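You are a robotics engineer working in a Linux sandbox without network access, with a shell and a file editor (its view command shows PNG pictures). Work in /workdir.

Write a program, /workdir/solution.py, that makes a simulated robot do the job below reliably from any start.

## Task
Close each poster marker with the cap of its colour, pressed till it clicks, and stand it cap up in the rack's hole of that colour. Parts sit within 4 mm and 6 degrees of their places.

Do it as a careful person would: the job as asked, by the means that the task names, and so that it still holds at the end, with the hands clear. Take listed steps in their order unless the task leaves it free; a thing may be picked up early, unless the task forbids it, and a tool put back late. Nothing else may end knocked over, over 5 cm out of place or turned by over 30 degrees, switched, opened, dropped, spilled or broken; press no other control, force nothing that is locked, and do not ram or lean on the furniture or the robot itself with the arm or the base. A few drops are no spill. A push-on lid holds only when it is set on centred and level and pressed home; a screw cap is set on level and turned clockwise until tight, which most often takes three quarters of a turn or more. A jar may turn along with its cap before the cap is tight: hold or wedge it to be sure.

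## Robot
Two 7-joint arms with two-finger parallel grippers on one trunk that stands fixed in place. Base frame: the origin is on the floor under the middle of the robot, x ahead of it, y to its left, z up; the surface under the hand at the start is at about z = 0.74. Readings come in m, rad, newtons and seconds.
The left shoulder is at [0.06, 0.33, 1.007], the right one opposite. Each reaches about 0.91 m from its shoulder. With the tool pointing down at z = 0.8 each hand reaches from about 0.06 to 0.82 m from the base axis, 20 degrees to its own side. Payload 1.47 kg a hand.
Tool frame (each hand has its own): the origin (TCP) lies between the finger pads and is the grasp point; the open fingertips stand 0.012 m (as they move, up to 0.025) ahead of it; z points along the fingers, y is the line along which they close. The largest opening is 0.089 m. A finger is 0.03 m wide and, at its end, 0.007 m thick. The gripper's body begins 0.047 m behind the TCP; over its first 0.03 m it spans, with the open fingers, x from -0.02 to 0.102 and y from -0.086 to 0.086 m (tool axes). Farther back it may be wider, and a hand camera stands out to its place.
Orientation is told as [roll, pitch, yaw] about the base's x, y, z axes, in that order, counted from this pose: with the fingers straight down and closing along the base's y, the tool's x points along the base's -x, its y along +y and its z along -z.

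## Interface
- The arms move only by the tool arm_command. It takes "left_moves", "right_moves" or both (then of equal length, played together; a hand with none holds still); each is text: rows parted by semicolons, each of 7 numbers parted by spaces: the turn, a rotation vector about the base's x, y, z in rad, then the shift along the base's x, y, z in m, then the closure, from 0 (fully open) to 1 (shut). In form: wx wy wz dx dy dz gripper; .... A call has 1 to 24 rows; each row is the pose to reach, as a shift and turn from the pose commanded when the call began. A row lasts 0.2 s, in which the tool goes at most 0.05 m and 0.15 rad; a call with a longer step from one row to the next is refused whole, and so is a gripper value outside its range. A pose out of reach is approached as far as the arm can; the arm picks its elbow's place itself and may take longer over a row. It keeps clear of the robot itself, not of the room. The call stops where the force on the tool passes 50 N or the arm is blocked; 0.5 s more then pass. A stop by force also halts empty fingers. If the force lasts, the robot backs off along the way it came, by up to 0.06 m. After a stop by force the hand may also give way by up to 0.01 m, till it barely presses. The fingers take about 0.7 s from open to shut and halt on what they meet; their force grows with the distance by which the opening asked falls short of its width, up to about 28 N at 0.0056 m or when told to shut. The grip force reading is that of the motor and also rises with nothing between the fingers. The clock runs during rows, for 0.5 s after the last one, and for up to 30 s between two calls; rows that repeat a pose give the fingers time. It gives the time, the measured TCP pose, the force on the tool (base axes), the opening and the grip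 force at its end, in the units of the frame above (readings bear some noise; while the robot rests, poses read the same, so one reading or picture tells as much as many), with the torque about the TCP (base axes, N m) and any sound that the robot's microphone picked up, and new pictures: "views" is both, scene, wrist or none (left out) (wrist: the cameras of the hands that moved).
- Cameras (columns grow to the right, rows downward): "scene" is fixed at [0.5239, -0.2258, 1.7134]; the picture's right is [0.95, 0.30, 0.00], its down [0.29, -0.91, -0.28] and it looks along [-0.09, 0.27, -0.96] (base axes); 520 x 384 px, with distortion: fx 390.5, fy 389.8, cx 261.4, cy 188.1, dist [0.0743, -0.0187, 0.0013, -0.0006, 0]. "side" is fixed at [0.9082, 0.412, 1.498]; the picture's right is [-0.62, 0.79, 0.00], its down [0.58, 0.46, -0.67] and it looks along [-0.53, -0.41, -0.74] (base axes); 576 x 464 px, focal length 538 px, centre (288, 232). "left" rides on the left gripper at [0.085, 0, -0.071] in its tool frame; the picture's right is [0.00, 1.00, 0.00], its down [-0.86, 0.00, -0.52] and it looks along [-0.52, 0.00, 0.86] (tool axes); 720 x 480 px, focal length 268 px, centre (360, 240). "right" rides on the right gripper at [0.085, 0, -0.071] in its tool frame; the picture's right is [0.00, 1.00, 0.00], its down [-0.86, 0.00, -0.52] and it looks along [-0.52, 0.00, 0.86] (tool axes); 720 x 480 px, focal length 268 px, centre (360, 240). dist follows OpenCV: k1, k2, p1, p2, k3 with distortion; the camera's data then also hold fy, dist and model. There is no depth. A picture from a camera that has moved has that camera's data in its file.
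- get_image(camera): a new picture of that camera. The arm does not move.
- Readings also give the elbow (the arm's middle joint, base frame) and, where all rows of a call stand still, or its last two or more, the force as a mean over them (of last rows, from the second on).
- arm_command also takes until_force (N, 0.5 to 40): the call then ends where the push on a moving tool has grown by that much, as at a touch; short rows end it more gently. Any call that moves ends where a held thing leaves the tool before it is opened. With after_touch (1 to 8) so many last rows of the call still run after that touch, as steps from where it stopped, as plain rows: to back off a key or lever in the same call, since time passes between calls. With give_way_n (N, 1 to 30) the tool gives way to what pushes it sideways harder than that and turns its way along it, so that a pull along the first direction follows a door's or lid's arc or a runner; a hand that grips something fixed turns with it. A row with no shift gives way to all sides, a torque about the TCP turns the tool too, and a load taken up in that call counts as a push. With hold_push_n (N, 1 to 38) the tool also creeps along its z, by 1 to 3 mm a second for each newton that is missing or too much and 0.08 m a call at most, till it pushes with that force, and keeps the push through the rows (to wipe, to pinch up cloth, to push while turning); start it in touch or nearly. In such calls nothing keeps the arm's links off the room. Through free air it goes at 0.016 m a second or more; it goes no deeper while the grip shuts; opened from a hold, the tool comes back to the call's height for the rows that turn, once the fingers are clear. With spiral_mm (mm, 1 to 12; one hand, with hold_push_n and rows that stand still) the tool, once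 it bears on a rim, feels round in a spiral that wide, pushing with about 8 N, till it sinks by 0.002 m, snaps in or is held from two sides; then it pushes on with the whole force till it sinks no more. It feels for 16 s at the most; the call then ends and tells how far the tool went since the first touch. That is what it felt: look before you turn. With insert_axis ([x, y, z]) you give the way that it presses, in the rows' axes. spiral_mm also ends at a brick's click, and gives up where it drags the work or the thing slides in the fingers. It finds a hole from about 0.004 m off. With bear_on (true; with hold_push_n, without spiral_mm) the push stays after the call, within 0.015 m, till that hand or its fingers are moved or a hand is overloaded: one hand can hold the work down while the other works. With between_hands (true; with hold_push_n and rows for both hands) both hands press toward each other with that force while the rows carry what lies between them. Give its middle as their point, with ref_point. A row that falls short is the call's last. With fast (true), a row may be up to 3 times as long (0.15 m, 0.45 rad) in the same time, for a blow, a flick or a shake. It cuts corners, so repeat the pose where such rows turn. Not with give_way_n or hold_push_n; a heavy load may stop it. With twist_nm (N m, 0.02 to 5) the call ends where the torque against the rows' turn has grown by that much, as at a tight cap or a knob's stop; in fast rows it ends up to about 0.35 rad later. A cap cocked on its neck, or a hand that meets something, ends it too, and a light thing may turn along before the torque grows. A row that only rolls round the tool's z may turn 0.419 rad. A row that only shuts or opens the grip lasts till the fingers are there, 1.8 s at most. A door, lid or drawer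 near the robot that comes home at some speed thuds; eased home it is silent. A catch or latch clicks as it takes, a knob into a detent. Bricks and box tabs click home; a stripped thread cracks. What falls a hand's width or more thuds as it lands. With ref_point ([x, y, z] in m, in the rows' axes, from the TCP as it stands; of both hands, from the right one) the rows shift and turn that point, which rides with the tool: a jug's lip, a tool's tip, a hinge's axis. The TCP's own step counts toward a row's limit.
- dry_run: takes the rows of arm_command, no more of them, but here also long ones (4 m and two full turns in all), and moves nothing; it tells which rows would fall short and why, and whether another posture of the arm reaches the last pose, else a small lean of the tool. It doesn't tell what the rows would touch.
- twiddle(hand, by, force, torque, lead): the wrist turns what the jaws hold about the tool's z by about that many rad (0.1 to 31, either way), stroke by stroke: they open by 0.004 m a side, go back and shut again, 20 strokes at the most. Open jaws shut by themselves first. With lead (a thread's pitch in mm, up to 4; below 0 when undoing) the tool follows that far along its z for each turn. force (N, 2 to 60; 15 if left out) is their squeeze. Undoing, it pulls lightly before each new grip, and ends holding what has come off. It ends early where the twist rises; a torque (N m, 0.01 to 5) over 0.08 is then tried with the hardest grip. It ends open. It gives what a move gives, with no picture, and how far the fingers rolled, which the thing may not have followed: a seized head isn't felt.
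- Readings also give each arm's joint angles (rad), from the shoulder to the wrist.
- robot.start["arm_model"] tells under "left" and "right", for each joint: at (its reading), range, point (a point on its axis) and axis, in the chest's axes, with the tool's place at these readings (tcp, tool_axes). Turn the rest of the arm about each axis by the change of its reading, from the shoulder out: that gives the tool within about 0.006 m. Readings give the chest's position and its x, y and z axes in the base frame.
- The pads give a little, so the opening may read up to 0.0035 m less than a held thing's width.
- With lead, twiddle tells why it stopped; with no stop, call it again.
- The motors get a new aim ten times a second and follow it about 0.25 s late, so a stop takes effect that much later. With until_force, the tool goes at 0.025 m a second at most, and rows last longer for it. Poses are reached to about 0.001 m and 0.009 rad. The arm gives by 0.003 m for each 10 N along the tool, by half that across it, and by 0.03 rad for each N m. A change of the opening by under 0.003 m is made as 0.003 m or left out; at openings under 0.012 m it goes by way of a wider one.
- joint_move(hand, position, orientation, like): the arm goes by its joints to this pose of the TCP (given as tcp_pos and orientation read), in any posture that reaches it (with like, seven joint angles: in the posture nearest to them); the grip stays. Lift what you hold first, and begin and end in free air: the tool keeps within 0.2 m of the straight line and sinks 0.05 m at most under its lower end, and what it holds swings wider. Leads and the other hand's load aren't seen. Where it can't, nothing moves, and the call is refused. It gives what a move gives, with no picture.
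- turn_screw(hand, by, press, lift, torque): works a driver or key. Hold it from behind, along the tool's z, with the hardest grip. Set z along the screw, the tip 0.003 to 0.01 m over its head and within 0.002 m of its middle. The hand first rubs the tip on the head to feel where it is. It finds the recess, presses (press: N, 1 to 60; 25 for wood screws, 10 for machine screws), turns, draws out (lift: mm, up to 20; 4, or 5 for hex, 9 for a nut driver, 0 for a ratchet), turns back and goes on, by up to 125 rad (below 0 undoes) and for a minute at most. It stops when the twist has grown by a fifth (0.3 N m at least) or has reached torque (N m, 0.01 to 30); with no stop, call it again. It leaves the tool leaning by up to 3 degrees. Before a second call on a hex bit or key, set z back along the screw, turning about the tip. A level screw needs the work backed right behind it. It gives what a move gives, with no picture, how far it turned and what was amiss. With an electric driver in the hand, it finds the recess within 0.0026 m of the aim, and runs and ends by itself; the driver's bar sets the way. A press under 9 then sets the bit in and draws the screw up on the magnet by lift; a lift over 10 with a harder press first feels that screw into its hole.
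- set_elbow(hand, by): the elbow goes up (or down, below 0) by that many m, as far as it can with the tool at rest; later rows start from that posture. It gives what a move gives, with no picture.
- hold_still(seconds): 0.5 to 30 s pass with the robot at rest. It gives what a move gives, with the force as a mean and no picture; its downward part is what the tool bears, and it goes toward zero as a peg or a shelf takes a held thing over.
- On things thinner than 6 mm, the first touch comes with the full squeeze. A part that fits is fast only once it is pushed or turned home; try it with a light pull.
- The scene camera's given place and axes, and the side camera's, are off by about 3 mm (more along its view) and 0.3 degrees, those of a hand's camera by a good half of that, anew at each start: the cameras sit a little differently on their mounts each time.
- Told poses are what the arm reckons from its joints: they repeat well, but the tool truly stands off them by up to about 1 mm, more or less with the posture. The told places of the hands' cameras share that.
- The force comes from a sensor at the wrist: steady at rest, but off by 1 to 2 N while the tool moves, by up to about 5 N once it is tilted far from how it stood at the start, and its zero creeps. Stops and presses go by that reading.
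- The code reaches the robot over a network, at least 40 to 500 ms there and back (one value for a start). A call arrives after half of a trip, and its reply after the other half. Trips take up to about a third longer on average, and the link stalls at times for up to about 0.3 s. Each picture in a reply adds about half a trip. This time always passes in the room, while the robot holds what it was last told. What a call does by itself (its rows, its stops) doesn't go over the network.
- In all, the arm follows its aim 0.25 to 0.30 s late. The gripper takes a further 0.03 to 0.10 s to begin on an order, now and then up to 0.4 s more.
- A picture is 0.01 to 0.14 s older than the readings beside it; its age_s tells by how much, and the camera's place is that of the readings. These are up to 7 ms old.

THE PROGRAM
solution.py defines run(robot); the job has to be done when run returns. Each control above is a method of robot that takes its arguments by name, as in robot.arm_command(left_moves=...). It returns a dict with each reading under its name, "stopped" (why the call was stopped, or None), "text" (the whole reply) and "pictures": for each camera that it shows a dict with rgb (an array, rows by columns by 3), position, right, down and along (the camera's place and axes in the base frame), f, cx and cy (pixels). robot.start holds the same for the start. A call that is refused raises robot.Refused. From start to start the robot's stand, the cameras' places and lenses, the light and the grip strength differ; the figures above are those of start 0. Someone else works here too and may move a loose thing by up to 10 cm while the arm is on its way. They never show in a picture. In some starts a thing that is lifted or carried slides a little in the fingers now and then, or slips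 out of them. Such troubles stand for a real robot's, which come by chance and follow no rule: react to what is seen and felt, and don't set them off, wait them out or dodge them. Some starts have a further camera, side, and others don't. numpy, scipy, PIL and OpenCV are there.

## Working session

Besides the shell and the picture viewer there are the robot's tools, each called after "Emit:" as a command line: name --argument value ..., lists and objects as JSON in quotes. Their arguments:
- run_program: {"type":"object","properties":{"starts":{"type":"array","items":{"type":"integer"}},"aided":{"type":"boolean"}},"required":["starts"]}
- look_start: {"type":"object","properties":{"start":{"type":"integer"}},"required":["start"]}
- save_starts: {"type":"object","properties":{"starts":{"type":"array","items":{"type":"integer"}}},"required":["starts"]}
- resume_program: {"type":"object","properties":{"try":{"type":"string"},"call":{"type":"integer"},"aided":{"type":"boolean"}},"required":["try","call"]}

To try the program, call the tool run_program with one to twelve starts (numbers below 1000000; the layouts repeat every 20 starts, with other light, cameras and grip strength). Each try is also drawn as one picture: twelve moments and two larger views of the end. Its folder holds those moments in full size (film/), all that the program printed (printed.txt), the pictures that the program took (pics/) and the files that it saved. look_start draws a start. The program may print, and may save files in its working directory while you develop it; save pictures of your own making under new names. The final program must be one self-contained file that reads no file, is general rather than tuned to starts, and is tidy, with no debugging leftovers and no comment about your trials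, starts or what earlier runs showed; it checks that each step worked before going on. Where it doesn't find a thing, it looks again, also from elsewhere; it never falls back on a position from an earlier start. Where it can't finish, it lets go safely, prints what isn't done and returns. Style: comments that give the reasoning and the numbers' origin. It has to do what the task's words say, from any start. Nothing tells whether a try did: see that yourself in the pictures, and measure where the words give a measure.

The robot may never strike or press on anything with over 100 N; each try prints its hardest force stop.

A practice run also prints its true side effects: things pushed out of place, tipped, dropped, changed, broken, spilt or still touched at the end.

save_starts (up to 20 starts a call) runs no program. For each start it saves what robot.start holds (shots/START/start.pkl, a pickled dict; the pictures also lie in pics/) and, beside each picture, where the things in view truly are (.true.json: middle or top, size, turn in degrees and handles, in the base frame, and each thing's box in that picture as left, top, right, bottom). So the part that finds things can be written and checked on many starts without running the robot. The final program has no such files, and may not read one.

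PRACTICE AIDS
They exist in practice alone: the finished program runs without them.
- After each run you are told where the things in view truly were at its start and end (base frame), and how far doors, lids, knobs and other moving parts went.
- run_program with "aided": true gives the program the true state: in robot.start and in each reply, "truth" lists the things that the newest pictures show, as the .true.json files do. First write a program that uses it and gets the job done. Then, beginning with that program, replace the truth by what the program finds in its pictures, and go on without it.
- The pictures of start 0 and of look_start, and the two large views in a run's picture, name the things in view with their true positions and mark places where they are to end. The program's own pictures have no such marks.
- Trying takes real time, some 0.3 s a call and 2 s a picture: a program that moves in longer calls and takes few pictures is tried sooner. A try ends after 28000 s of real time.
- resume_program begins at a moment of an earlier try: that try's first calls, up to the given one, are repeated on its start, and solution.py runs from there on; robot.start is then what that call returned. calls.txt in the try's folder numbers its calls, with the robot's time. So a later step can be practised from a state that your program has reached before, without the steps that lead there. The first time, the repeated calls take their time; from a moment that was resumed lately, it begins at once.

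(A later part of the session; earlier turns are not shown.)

```bash
cd /workdir && cat src/c1_fit.py
```

```text
# ------------------------------------------------------------------------------------------------ reading the pictures

def ramp(x, zero, one):
    return np.clip((x - zero) / (one - zero), 0, 1)


def tone(rgb):
    """Colours on a log scale, where a change of light is a mere shift; the 8 keeps the grain in dark places small."""
    return np.log1p(np.maximum(rgb, 0) / 8)


def hue_and_light(colours):
    """Brightness and two colour differences. The latter count more: black and the board differ in little else."""
    return colours @ np.array([[1 / 3, -2.0, 0.0], [1 / 3, 2.0, -2.0], [1 / 3, 0.0, 2.0]], np.float32)


TONE_STEP = tone(255.0) / 63
STUFFS = COLOURS + ("label", "wood", "hole", "dot")


def likeness_table():
    """For each stuff and each of 64^3 tones, how much they are alike. The ranges were read off the cameras' pictures."""
    tones = np.stack(np.meshgrid(*[np.arange(64) * TONE_STEP] * 3, indexing="ij"), axis=-1).reshape(-1, 3)
    H, S, V = cv2.cvtColor((8 * np.expm1(tones) / 255).astype(np.float32)[:, None], cv2.COLOR_RGB2HSV)[:, 0].T

    def hue(low, high):
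        return ramp(np.abs((H - (low + high) / 2 + 180) % 360 - 180) - (high - low) / 2, 7, 0)

    def paint(low, high, saturation):
        return hue(low, high) * ramp(S, saturation - 0.15, saturation) * ramp(V, 0.05, 0.12)

    # Black is told from the shadows on the board by the board's excess of green.
    green_excess = tones[:, 1] - (tones[:, 0] + tones[:, 2]) / 2
    black = np.maximum(ramp(V, 0.15, 0.09), ramp(green_excess, 0.085, 0.05) * ramp(V, 0.6, 0.4))
    rows = [paint(-12, 8, 0.5), paint(20, 34, 0.62), paint(46, 64, 0.5), paint(128, 158, 0.48), paint(218, 234, 0.58),
            paint(246, 275, 0.42), black * ramp(np.ptp(tones, axis=1), 0.55, 0.4),
            ramp(S, 0.36, 0.26) * ramp(V, 0.3, 0.48), hue(22, 48) * ramp(S, 0.65, 0.5) * ramp(V, 0.3, 0.45),
            ramp(V, 0.55, 0.3) * np.maximum(hue(5, 55), ramp(V, 0.2, 0.12))]
    return np.array(rows + [np.maximum(1 - np.maximum(rows[-1], rows[-2]), 0.3)], np.float32)


LIKENESS = likeness_table()


def likeness(stuff, tones):
    r, g, b = np.moveaxis(np.minimum(tones / TONE_STEP + 0.5, 63).astype(np.int32), -1, 0)
    return LIKENESS[stuff, r << 12 | g << 6 | b]


class View:
    """A picture with its camera, and the robot's shape (as balls) at that time."""
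    BOARD_HUE = np.array([-0.24, 0.0, 0.04])     # tone(rgb) - tone(g) of the work board

    def __init__(self, camera, picture, hands):
        self.camera = camera
        self.hand = hand = next((hand for hand in hands if hand.name == camera), None)
        self.own_balls = placed(hand_balls(hand.opening), hand.p, hand.R) if hand else np.zeros((0, 4))
        self.robot_balls = np.vstack([other.whole(other.q, np.zeros((0, 4)))[0] for other in hands] + [
            placed(hand_balls(other.opening) + [0, 0, 0, 0.0015], other.p, other.R) for other in hands if other is not hand])
        self.position = np.array(picture["position"], float)
        self.axes = Rotation.from_matrix(np.array([picture[k] for k in ("right", "down", "along")]).T).as_matrix()
        self.focal = np.array([picture["f"], picture.get("fy", picture["f"])])
        self.centre = np.array([picture["cx"], picture["cy"]]) - 0.5
        self.dist = np.array(picture["dist"]) if "dist" in picture else None
        self.rgb = cv2.GaussianBlur(np.asarray(picture["rgb"], np.float32), (0, 0), 0.7)
        self.size = np.array(self.rgb.shape[1::-1])
        pixels = (np.stack(np.meshgrid(*(np.arange(0, n, 2) for n in self.size)), axis=-1) - self.centre) / self.focal
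        if self.dist is not None:
            pixels = cv2.undistortPoints(pixels.reshape(-1, 1, 2), np.eye(3), self.dist).reshape(pixels.shape)
        self.rays = np.dstack([pixels, np.ones(pixels.shape[:2])]) @ self.axes.T     # of every other pixel; depth 1

        # The board's even colour serves to take out the camera's colour cast.
        spots = self.on_plane(self.rays[::3, ::3].reshape(-1, 3), TABLE_Z)
        colours = self.rgb[::6, ::6].reshape(-1, 3)
        hues = tone(colours) - tone(colours[:, 1:2])
        board = (np.abs(hues - self.BOARD_HUE).max(axis=1) < 0.1) & (colours[:, 1] < 130) & within_reach(spots)
        if board.sum() > 50:
            self.rgb *= np.exp(1.1 * (self.BOARD_HUE - np.median(hues[board], axis=0))).astype(np.float32)

    def correct(self, step):
        """Shift and turn the camera in its own axes."""
        axes = self.axes @ turn(step[3:])
        self.position, self.rays, self.axes = self.position + self.axes @ step[:3], self.rays @ self.axes @ axes.T, axes

    def on_plane(self, rays, height):
        return self.position + rays * ((height - self.position[2]) / np.minimum(rays[..., 2], -1e-6))[..., None]

    def project(self, local):
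        """Pixels of points in the camera's own axes."""
        xy = np.clip(local[..., :2] / np.maximum(local[..., 2:], 0.005), -30, 30)
        if self.dist is not None:
            k1, k2, p1, p2, k3 = self.dist
            square = np.minimum(dot(xy, xy), 1.5)[..., None]
            xy = (xy * (1 + square * (k1 + square * (k2 + square * k3)) + 2 * xy @ [[p2], [p1]]) + square * [p2, p1])
        return xy * self.focal + self.centre

    def sample(self, pixels):
        return cv2.remap(self.rgb, pixels.astype(np.float32), None, cv2.INTER_LINEAR, borderMode=cv2.BORDER_REPLICATE)

    def cover(self, balls, rack):
        """For every other pixel, the depth at which the robot, these balls or the rack's box block the sight."""
        depth = np.full(self.rays.shape[:2], 9.0, np.float32)
        balls = np.vstack([self.own_balls, self.robot_balls, *balls])
        local, radius = (balls[:, :3] - self.position) @ self.axes, balls[:, 3]
        # The camera's own fingers also spoil the outline of what lies just before them.
        front = local[:, 2] - 0.7 * radius - 0.015 * (np.arange(len(balls)) < len(self.own_balls))
        # A hand's camera sits inside one of its hand's balls; those that reach behind the lens are left out.
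        order = [i for i in np.argsort(-front) if local[i, 2] > radius[i] + 0.003]
        local, radius = local[order, None], radius[order, None, None]
        rims = local + around(unit(local), np.arange(12) * 30 * DEG) * radius / np.sqrt(
            1 - radius ** 2 / dot(local, local)[..., None])
        for rim, z in zip(np.round(self.project(rims) * 4).astype(np.int32), front[order]):
            cv2.fillConvexPoly(depth, rim, float(z), shift=3)
        if rack:
            start, rays = (self.position - rack[0]) @ rack[1] - RACK_MIDDLE, self.rays @ rack[1] + 1e-9
            half = np.sign(rays) * (RACK_HALF + [0.002, 0.002, 0.0])
            enter, leave = ((-half - start) / rays).max(axis=2), ((half - start) / rays).min(axis=2)
            depth = np.where((enter < leave) & (enter > 0), np.minimum(depth, enter), depth)
        if self.hand:
            depth[int(self.centre[1] + 0.7 * self.focal[1]) // 2:] = 0     # the gripper's palm fills the bottom rows
        depth[[0, 1, -2, -1]] = depth[:, [0, 1, -2, -1]] = 0
        return depth


def within_reach(spots):
    return (np.abs(spots[..., 0] - 0.65) < 0.35) & (np.abs(spots[..., 1]) < 0.65)


def uncovered(cover, pixels, depth):
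    column, row = np.moveaxis(np.clip(pixels / 2 + 0.5, 0, np.array(cover.shape[::-1]) - 1).astype(np.int32), -1, 0)
    return (depth > 0.02) & (depth < cover[row, column] + 0.001)


def spread_of(millimetres, degrees):
    return np.r_[np.array(millimetres) * 0.001, np.array(degrees) * DEG] + 1e-5


# How far a guess may be off, along and about a thing's axes. Those of a part are its own axis, a direction that is
# level or the one in which the fingers close, and the third.
MOUNT_SPREAD = spread_of((1.7, 1.7, 2.7), (0.2, 0.2, 0.2))      # a hand camera's, as stated; a fixed one has twice that
PICTURE_SPREAD = spread_of((0.6, 0.6, 0.6), (0.08, 0.08, 0.08))     # the told poses are off by up to 1 mm
RACK_SPREAD = spread_of((8, 8, 1), (0.1, 0.1, 4))
UPRIGHT = spread_of((1, 8, 8), (0, 0.3, 0.3))
LYING = spread_of((8, 8, 1), (0, 0.3, 10))
LEANING = spread_of((10, 10, 10), (0, 10, 10))
HELD = spread_of((2, 0.4, 1.5), (0, 1.5, 0.5))
RACKED = spread_of((4, 0.7, 0.7), (0, 3, 3))        # the hole leaves the marker 3.4 mm of play over 34 mm

Match = namedtuple("Match", "score seen origin axes")


class Shape:
    """Something to be found by its outline. `origin` and `axes` are the guess of its pose, and `spread` tells how far
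    that may be off along and about those axes. Each point of the outline has a stuff inside and maybe one outside."""
    part = inside = outside = reach = lever = None
    lenience = 0.0

    def __init__(self, origin, axes, spread):
        self.origin, self.axes, self.spread = origin, axes, np.array(spread)

    def outline(self, eye):
        """For each of many camera places in the shape's frame: the points, the outline's direction there, a direction
        that leads outward, and whether the inside may be any colour."""
        raise NotImplementedError

    def drawn(self, position, camera_axes, origins, axes, stride=1):
        """The outline at many poses, in a camera's axes: its points, and the outward normals of the planes through
        the camera that touch it there."""
        eye = apply(np.swapaxes(axes, 1, 2), position - origins)[:, None]
        points, tangent, outward, glossy, shown = self.outline(eye, slice(None, None, stride))
        normals = unit(np.cross(tangent, points - eye))
        normals *= np.sign(dot(normals, outward))[..., None]
        to_camera = np.swapaxes(camera_axes.T @ axes, 1, 2)
        return (points - eye) @ to_camera, normals @ to_camera, glossy, shown

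    def evidence(self, view, cover, origins, axes, width, stride=1):
        """How well the colours at `width` on either side of each outline point agree with it, and if it is in sight."""
        points, normals, glossy, shown = self.drawn(view.position, view.axes, origins, axes, stride)
        pixels, depth = view.project(points), np.maximum(points[..., 2], 0.005)
        outward, scale = unit(normals[..., :2]), view.focal[0] / depth[..., None]
        deep = np.maximum(self.reach[::stride, None] * scale, 1.2)
        step = outward * np.clip(width * scale, 1.2, deep)
        # The rim of a glossy part mirrors what is round it, so its colour is also taken from further in.
        core, inner, outer = (tone(view.sample(pixels + offset)) for offset in (-outward * deep, -step, step))
        inside, outside = self.inside[::stride], self.outside[::stride]
        doubt = np.maximum(0.6 * glossy, self.lenience * (1 + ramp(inner.max(axis=-1), tone(215.0), tone(240.0))))
        right_inside = np.maximum(np.maximum(likeness(inside, inner), 0.9 * likeness(inside, core)), doubt)
        right_outside = np.where(outside < 0, 1 - 0.5 * likeness(inside, outer), likeness(outside, outer))
        contrast = np.sum(hue_and_light(inner - outer) ** 2, axis=-1)
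        seen = shown & uncovered(cover, pixels - step, depth) & uncovered(cover, pixels + 0.5 * step, depth)
        return right_inside * right_outside * contrast / (contrast + 0.05) * seen, seen

    def score(self, view, cover, origins, axes, width, stride=1):
        evidence, seen = self.evidence(view, cover, origins, axes, width, stride)
        return np.mean(evidence + 0.1 * ~seen, axis=1)

    def scattered(self, origins, axes, count, spread, random):
        origins, axes = np.repeat(origins, count, axis=0), np.repeat(axes, count, axis=0)
        steps = random.normal(0, 1, (len(origins), 6)) * spread * random.uniform(0.2, 1.2, (len(origins), 1))
        steps[::count] = 0
        return origins + apply(axes, steps[:, :3]), axes @ turn(steps[:, 3:])

    def search(self, view, cover, origins, axes, freedom, random):
        """The best pose near any of many: the best few are scattered again and again, ever more finely."""
        score = np.concatenate([self.score(view, cover, origins[k:k + 2000], axes[k:k + 2000], 0.006, 3)
                                for k in range(0, len(origins), 2000)])
        for width, kept in ((0.005, 24), (0.0035, 12), (0.002, 8), (0.0012, 5), (0.0008, 4), (0.0008, 3)):
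            best = np.argsort(-score)[:kept]
            spread = np.minimum(freedom, 0.8 * width * np.repeat([1, 1 / self.lever], 3))
            origins, axes = self.scattered(origins[best], axes[best], 200 // kept, spread, random)
            score = self.score(view, cover, origins, axes, width)
        origin, axes = origins[score.argmax()], axes[score.argmax()]
        evidence, seen = self.evidence(view, cover, origin[None], axes[None], 0.002)
        return Match(evidence.sum() / (seen.sum() + 2), seen.mean(), origin, axes)

    def edges(self, view, cover, origin, axes):
        """Where the outline's points truly lie in the picture, to a part of a pixel, and how far to trust each."""
        points, normals = self.drawn(view.position, view.axes, origin[None], axes[None])[:2]
        pixels, normals = view.project(points[0]), unit(normals[0, :, :2])
        for _ in range(3):
            profile = hue_and_light(view.sample(pixels[:, None] + normals[:, None] * np.linspace(-2.5, 2.5, 11)[:, None]))
            inner, outer = profile[:, :2].mean(axis=1, keepdims=True), profile[:, -2:].mean(axis=1, keepdims=True)
            share = dot(profile - outer, inner - outer) / (dot(inner - outer, inner - outer) + 1e-3)
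            pixels = pixels + normals * 5.5 * (np.clip(share, 0, 1).mean(axis=1, keepdims=True) - 0.5)
        return pixels, self.evidence(view, cover, origin[None], axes[None], 0.001)[0][0] ** 2


class RackShape(Shape):
    """The rims of the holes and of the colour dots."""
    lever = 0.11

    def __init__(self, origin, axes):
        super().__init__(origin, axes, RACK_SPREAD)
        hole, self.is_dot, angle = (x.ravel() for x in np.meshgrid(
            np.arange(HOLES), [0, 1], np.arange(10) * 36 * DEG, indexing="ij"))
        self.radial = level(angle)
        self.points = (np.c_[DOT_X * self.is_dot, PITCH * (hole - HOLES // 2), 0 * hole]
                       + self.radial * np.where(self.is_dot, DOT_R, HOLE_R)[:, None])
        self.inside = np.where(self.is_dot, STUFFS.index("dot"), STUFFS.index("hole"))
        self.outside, self.reach = np.full(len(hole), STUFFS.index("wood")), np.full(len(hole), 0.0045)

    def outline(self, eye, which):
        return self.points[which], np.cross(UP, self.radial[which]), self.radial[which], 0, True


class PartShape(Shape):
    """A round part: its two sides, the rims of its ends and those of its label. Its axis is x, its origin at `pivot`."""

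    def __init__(self, part, rod, pivot, side, spread):
        super().__init__(rod.at(pivot), frame(rod.axis, side), spread)
        self.part, self.pivot, self.lever = part, pivot, part.length / 2
        profile, paint, label = PROFILE[part.kind], STUFFS.index(part.colour), STUFFS.index("label")
        rows = []    # s, radius, side (or 0 on a rim), angle on the rim, way the rim faces, is an end, inside, outside
        for a, b, r_a, r_b, is_label in profile:
            count = round((b - a) / (0.0025 if part.kind == "cap" else 0.004))
            rows += [(a + f * (b - a), r_a + f * (r_b - r_a), side, 0, 0, 0, label if is_label else paint, -1)
                     for f in (np.arange(count) + 0.5) / max(count, 1) for side in (-1, 1)]
        rims = [(0.0, profile[0, 2], -1, 1, -1), (part.length, profile[-1, 3], 1, 1, -1)]
        if part.kind != "cap":
            rims += [(LABEL[0], BARREL_R, 1, 0, label), (LABEL[1], BARREL_R, -1, 0, label)]
        if part.kind != "marker":
            rims += [(part.length - 0.0004, CAP_R - 0.0007, 1, -1, -1)]
        rows += [(s, r, 0, angle * DEG, facing, is_end, paint, outside) for s, r, facing, is_end, outside in rims
                 for angle in (np.linspace(-54, 54, 7 if part.kind == "cap" else 13) if r > 0.005 else [0])]
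        self.rows = np.array(rows)
        self.inside, self.outside = self.rows[:, 6].astype(int), self.rows[:, 7].astype(int)
        self.reach = 0.6 * self.rows[:, 1]

    @property
    def rod(self):
        return Rod(self.origin, self.axes[:, 0]).slid(-self.pivot)

    def outline(self, eye, which):
        s, radius, side, angle, facing, is_end = self.rows[which, :6].T
        s = s - self.pivot
        # Of an end that faces the camera the far rim is the outline; such a face may mirror the window.
        beyond = (eye[..., 0] - s) * facing > 0
        face_shows = (is_end > 0) & beyond
        angle = (np.arctan2(eye[..., 2], eye[..., 1]) + angle + np.pi * face_shows
                 + side * np.arccos(np.minimum(radius / np.hypot(eye[..., 1], eye[..., 2] + 1e-9), 1)))
        cos, sin, nought, on_rim = np.cos(angle), np.sin(angle), 0 * angle, side == 0
        radial = np.maximum(np.abs(side), is_end)
        return (np.stack([s + nought, radius * cos, radius * sin], axis=-1),
                np.stack([~on_rim + nought, -sin * on_rim, cos * on_rim], axis=-1),
                np.stack([facing + nought, radial * cos, radial * sin], axis=-1), face_shows,
                np.where(is_end < 0, beyond, ~(face_shows & (facing > 0) & (self.lenience > 0))))


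def adjust(sightings, calibrate=False):
    """Least squares over the poses of the shapes and small corrections to those of the cameras, each held back by its
    spread. A sighting is (shape, view, edge pixels, weights). As all that one picture shows shares that picture's
    correction, the shapes come out well placed to one another. With calibrate, each camera's seat on its mount is an
    unknown too, shared by all its pictures; the corrections to these seats are returned."""
    shapes, views = (list(dict.fromkeys(sighting[k] for sighting in sightings)) for k in (0, 1))
    cameras = list(dict.fromkeys(view.camera for view in views))
    spread = np.array([shape.spread for shape in shapes] + [PICTURE_SPREAD] * len(views)
                      + [MOUNT_SPREAD * (1 if name in HANDS else 2) * (1 if calibrate else 0.01) for name in cameras])
    x = np.zeros_like(spread)

    def moved(origin, axes, step):
        return origin + axes @ step[:3], axes @ turn(step[3:])

    for tolerance in (12.0, 5.0, 2.0, 1.0, 0.6, 0.6):     # pixels; points further off than this count for little
        normal_matrix, gradient = np.diag(spread.ravel() ** -2.0), -(x / spread ** 2).ravel()
        for shape, view, pixels, weights in sightings:
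            i, j = shapes.index(shape), [len(shapes) + views.index(view), cameras.index(view.camera) - len(cameras)]
            origin, axes = moved(shape.origin, shape.axes, x[i])
            position, camera_axes = moved(view.position, view.axes, x[j].sum(axis=0))
            points, normals = (a[0] for a in shape.drawn(position, camera_axes, origin[None], axes[None])[:2])
            error = dot(pixels - view.project(points), unit(normals[:, :2]))
            slope = normals * (view.focal[0] / np.maximum(
                points[:, 2] * np.linalg.norm(normals[:, :2], axis=1), 0.005))[:, None]
            to_shape = camera_axes.T @ axes
            J = np.zeros((len(points), len(spread), 6))
            J[:, i] = np.c_[slope @ to_shape, np.cross(points - (origin - position) @ camera_axes, slope) @ to_shape]
            J[:, j] = -np.c_[slope, np.cross(points, slope)][:, None]
            # Neighbouring points err alike, so each is trusted only to a pixel.
            J, weights = J.reshape(len(points), -1), weights / (1 + (error / tolerance) ** 2)
            normal_matrix += J.T @ (J * weights[:, None])
            gradient += J.T @ (error * weights)
        x += np.linalg.solve(normal_matrix, gradient).reshape(x.shape)
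    for shape, step in zip(shapes, x):
        shape.origin, shape.axes = moved(shape.origin, shape.axes, step)
    return dict(zip(cameras, x[-len(cameras):]))
```

```bash
cd /workdir && cat src/c2_eyes.py
```

```text
# ------------------------------------------------------------------------------------------------------ finding things

# Ways to look at the bench, as (heading toward the arm's own side, lean of the fingers). They differ in both so that
# each error of a camera's mount shifts the rack another way in each picture, and can be told from the rack's place.
VANTAGES = ((0, 0), (-80, 30), (-170, -15), (70, 15))
SEEN_WELL = 0.35      # share of an outline that must be in sight for a verdict on it


def convincing(part, score):
    """Scores of true matches are about 0.8, and 0.55 for black, which stands out less from the board."""
    return score > (0.36 if part and part.colour == "black" else 0.5)


class Eyes:
    """Keeps the bench's records, and the hands' records of what they hold, true to the pictures."""

    def __init__(self, body, bench):
        self.body, self.bench, self.random = body, bench, body.random
        self.mounts = {}
        self.mirages = []     # (part, place) that a look from afar gave and a close one refuted

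    def view(self, camera, picture):
        view = View(camera, picture, self.body.hands)
        view.correct(self.mounts.get(camera, np.zeros(6)))
        return view

    def look(self, hand=None):
        camera = hand.name if hand else "scene"
        return self.view(camera, self.body.robot.get_image(camera=camera)["pictures"][camera])

    def look_at(self, hand, aim, heading, lean, distance=0.28):
        """Go and take a picture of a place; returns a list of that view, or an empty one if the arm can't get there."""
        heading, lean = (x.ravel() for x in np.meshgrid(heading + np.arange(-40, 41, 20), lean + np.arange(-20, 21, 10)))
        R = turn(UP * (hand.side * heading[:, None] * DEG)) @ turn(np.outer(lean * DEG, [0, -1, 0])) @ FINGERS_DOWN
        # The fingers leave the picture free from 11 degrees behind their direction to 41 degrees ahead of it.
        p = aim - apply(R, CAMERA + distance * np.array([-np.sin(15 * DEG), 0, np.cos(15 * DEG)]))
        cost, Q = self.body.rate(hand, [(p - 0.03 * UP, R), (p, R)], hand.shape())
        cost += 0.008 * np.abs(heading - heading.mean()) + 0.02 * np.abs(lean - lean.mean())
        if cost.min() > 4 or not self.body.try_travel(hand, Q[cost.argmin()]):
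            return []
        return [self.look(hand)]

    def looks_around(self, middle):
        """Ever more pictures, from ever more sides, of the bench round a place."""
        yield [self.look()] + [self.look(hand) for hand in self.body.hands]
        for k, (heading, lean) in enumerate(VANTAGES):
            for hand in sorted(self.body.hands, key=lambda hand: hand.load is not None):
                aim = middle + [(-0.03, 0.0, 0.15, -0.08)[k], hand.side * (0.16, 0.0, 0.1, 0.3)[k], 0]
                yield self.look_at(hand, aim, heading, lean, 0.33) + [self.look()]

    def cover(self, view, part):
        """What hides a part (or, with None, the rack) in a view."""
        rods = [(other, other.rod) for other in self.bench.parts.values() if other.rod]
        rods += [(hand.load, hand.rod) for hand in self.body.hands if hand.load]
        return view.cover([rod_balls(other.kind, rod) for other, rod in rods if other is not part],
                          part and self.bench.rack)

    def sight(self, shape, view, reach):
        """Look for a shape within reach of its guess. Returns the match, and the sighting for `adjust`."""
        cover = self.cover(view, shape.part)
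        guesses = shape.scattered(shape.origin[None], shape.axes[None], 1000, reach, self.random)
        match = shape.search(view, cover, *guesses, reach, self.random)
        return match, (shape, view, *shape.edges(view, cover, match.origin, match.axes))

    def support(self, shape, views):
        """The score of a shape as it stands over all these views, and how much of it they show (1 for a full view)."""
        evidence, seen = np.sum([np.mean(shape.evidence(view, self.cover(view, shape.part), shape.origin[None],
                                                        shape.axes[None], 0.003), axis=(1, 2)) for view in views], axis=0)
        return evidence / (seen + 0.05), seen

    def seeds(self, view, cover, stuff, height, count):
        """Random points at a height where the picture shows spots or strips of a stuff."""
        like = likeness(STUFFS.index(stuff), tone(view.rgb[::2, ::2]))
        spots = view.on_plane(view.rays, height)
        width = max(int(0.025 * view.focal[0] / max(view.position[2] - height, 0.05)), 3)
        weight = np.maximum(cv2.blur(like, (3, 3)) - cv2.blur(like, (width, width)) - 0.1, 0) ** 2
        weight = (weight * within_reach(spots) * ((spots - view.position) @ view.axes[:, 2] < cover)).ravel() + 1e-12
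        return spots.reshape(-1, 3)[self.random.choice(len(weight), count, p=weight / weight.sum())]

    # ---- the rack

    def dot_colours(self, views, origin, axes):
        """How much each dot looks like each colour, summed over the views in which it shows."""
        total, share = np.zeros((HOLES, len(COLOURS))), np.full((HOLES, 1), 0.1)
        spots = np.c_[np.full(HOLES, DOT_X), PITCH * (np.arange(HOLES) - HOLES // 2), np.zeros(HOLES)]
        spots = origin + (spots[:, None] + 0.003 * level(np.arange(6) * 60 * DEG)) @ axes.T
        for view in views:
            local = (spots - view.position) @ view.axes
            pixels = view.project(local)
            seen = uncovered(self.cover(view, None), pixels, local[..., 2])[..., None]
            tones = tone(view.sample(pixels))[:, :, None]
            total += np.mean(likeness(np.arange(len(COLOURS)), tones) * seen, axis=1)
            share += seen.mean(axis=1)
        return total / share

    def seek_rack(self, views, count=8000):
        """Search the whole bench for the rack. Tells whether all of it was found."""
        shape, freedom, best = RackShape(None, None), RACK_SPREAD * [1, 1, 0, 0, 0, 1], None
        for view in views:
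            cover = self.cover(view, None)
            axes = turn(UP * self.random.uniform(-np.pi, np.pi, (count, 1)))
            origins = self.seeds(view, cover, "hole", self.bench.floor + 2 * RACK_HALF[2], count)
            origins -= axes[:, :, 1] * PITCH * self.random.integers(-3, 4, (count, 1))
            match = shape.search(view, cover, origins, axes, freedom, self.random)
            # A match that is out by whole holes is nearly as good, so those are tried too.
            origins = match.origin + np.outer(np.arange(-4, 5) * PITCH, match.axes[:, 1])
            match = shape.search(view, cover, origins, np.tile(match.axes, (9, 1, 1)), freedom, self.random)
            if not best or match.score * match.seen > best.score * best.seen:
                best = match
        if not convincing(None, best.score) or best.seen < (0.5 if self.bench.order else 0.9):
            return False
        if self.bench.order:
            colours = self.dot_colours(views, best.origin, best.axes)
            if colours[np.arange(HOLES), [COLOURS.index(colour) for colour in self.bench.order]].sum() < 1.5:
                return False
        self.bench.set_rack(best.origin, best.axes)
        return True

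    def find_rack(self, views):
        if not (self.seek_rack(views) or any(self.seek_rack(more) for more in self.looks_around(self.bench.middle))):
            raise Trouble("the rack can't be found")

    def check_rack(self, views):
        """See that the rack is where it was; if it is not, find it."""
        score, seen = self.support(RackShape(*self.bench.rack), views)
        if seen > SEEN_WELL and score < 0.35:
            self.find_rack(views)

    def survey(self):
        """Find the rack, calibrate the cameras on it, read its colours and find the parts."""
        bench, sightings = self.bench, []
        views = [self.view(camera, picture) for camera, picture in self.body.robot.start["pictures"].items()]
        self.find_rack(views)
        views = [self.look()]
        for hand in self.body.hands:
            for heading, lean in VANTAGES:
                views += self.look_at(hand, bench.rack[0] + (0.5 if heading == 0 else 0.2) * (
                    bench.middle + [0, 0.25 * hand.side, 0] - bench.rack[0]), heading, lean)
        shape = RackShape(*bench.rack)
        shape.spread = spread_of((15, 15, 4), (0.3, 0.3, 4))
        for view in views:
            match, sighting = self.sight(shape, view, spread_of((8, 8, 5), (0.3, 0.3, 1.5)))
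            if convincing(None, match.score) and match.seen > 0.6:
                sightings.append(sighting)
        if len(sightings) < 4:
            raise Trouble("the rack is not where it was first seen")
        change = adjust(sightings, calibrate=True)
        self.mounts.update({camera: self.mounts.get(camera, 0) + step for camera, step in change.items()})
        for view in views:
            view.correct(change.get(view.camera, np.zeros(6)))
        bench.set_rack(shape.origin, shape.axes)
        bench.floor = shape.origin[2] - 2 * RACK_HALF[2]

        colours = self.dot_colours(views, *bench.rack)
        holes, order = linear_sum_assignment(-colours)
        if np.sort(colours[holes, order])[1] < 0.15:     # six sure ones settle the seventh
            raise Trouble("the rack's colours can't be read")
        bench.order = [COLOURS[k] for k in order]
        self.review([view for view in views if view.camera in change])

    # ---- parts on the bench

    def resting(self, part, rod):
        """The shape of a part that lies, stands or leans as this rod says."""
        rise = abs(rod.axis[2])
        spread = UPRIGHT if rise > 0.999 else LYING if rise < 0.03 else LEANING
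        return PartShape(part, rod, part.length / 2, level(0.0) if rise > 0.999 else np.cross(UP, rod.axis), spread)

    def candidates(self, part, view, count=4000):
        """The best matches for a part in a view, one for each way in which it may rest."""
        cover, random, floor = self.cover(view, part), self.random, self.bench.floor
        ways = [(np.zeros(count), LYING * [1, 1, 0, 0, 0, 1])]
        ways += [(np.full(count // 4, np.pi / 2), UPRIGHT * [0, 1, 1, 0, 0, 0])] if part.kind == "cap" else []
        for slope, freedom in ways:
            heading = random.uniform(0, 2 * np.pi, len(slope))
            axes = frame(level(heading) * np.cos(slope)[:, None] + UP * np.sin(slope)[:, None], level(heading + np.pi / 2))
            height = floor + np.mean(part.radius * np.cos(slope) + part.length / 2 * np.sin(slope))
            origins = self.seeds(view, cover, part.colour, height, len(slope))
            if part.kind != "cap":     # a seed is on the coloured piece at the butt, or on that at the other end
                s = random.uniform(LABEL[1] - part.length, LABEL[0], (len(slope), 1)) % part.length
                origins += axes[:, :, 0] * (part.length / 2 - s)
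            shape = PartShape(part, Rod(origins[0], UP), part.length / 2, level(0.0), freedom)
            match = shape.search(view, cover, origins, axes, freedom, random)
            if part.kind != "cap":     # the label alone matches both ways round
                flipped = match.origin + match.axes[:, 0] * (sum(LABEL) - part.length), match.axes * [-1, -1, 1]
                other = shape.search(view, cover, flipped[0][None], flipped[1][None], freedom, random)
                match = max(match, other, key=lambda match: match.score * match.seen)
            if convincing(part, match.score) and match.seen > SEEN_WELL:
                yield Rod(match.origin, match.axes[:, 0]).slid(-part.length / 2)

    def seek(self, part, views):
        """The place of a part that fits all these views best, or None. One picture alone can't always tell a standing
        cap from a lying one, nor a black one from a shadow."""
        best, best_score = None, 0
        for view in views:
            for rod in self.candidates(part, view):
                score, seen = self.support(self.resting(part, rod), views)
                middle = rod.at(part.length / 2)
                refuted = sum(other is part and np.linalg.norm(middle - place) < 0.015 for other, place in self.mirages)
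                if convincing(part, score) and score > best_score and refuted < 2:
                    best, best_score = rod, score
            if best and convincing(part, best_score - 0.2) and len(views) > 2:
                break
        return best

    def loose_parts(self):
        """Markers come first, since a cap also fits a marker's coloured end unless that marker is known."""
        held = [hand.load for hand in self.body.hands]
        return sorted((part for part in self.bench.parts.values() if part not in held and not part.racked),
                      key=lambda part: part.kind == "cap")

    def review(self, views, but=None):
        """Check each loose part that is in sight, and look for those that are gone or unknown."""
        parts = [part for part in self.loose_parts() if part is not but]
        for part in parts:
            if part.rod:
                score, seen = self.support(self.resting(part, part.rod), views)
                if seen > 0.6 and not convincing(part, score + 0.15):
                    part.rod = None
        for part in parts:
            part.rod = part.rod or self.seek(part, views)

    def find(self, parts):
        looks = self.looks_around(self.bench.middle)
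        while missing := [part for part in parts if part.rod is None and part in self.loose_parts()]:
            views = next(looks, None)
            if views is None:
                raise Trouble(f"the {missing[0]} can't be found")
            self.review(views)
```

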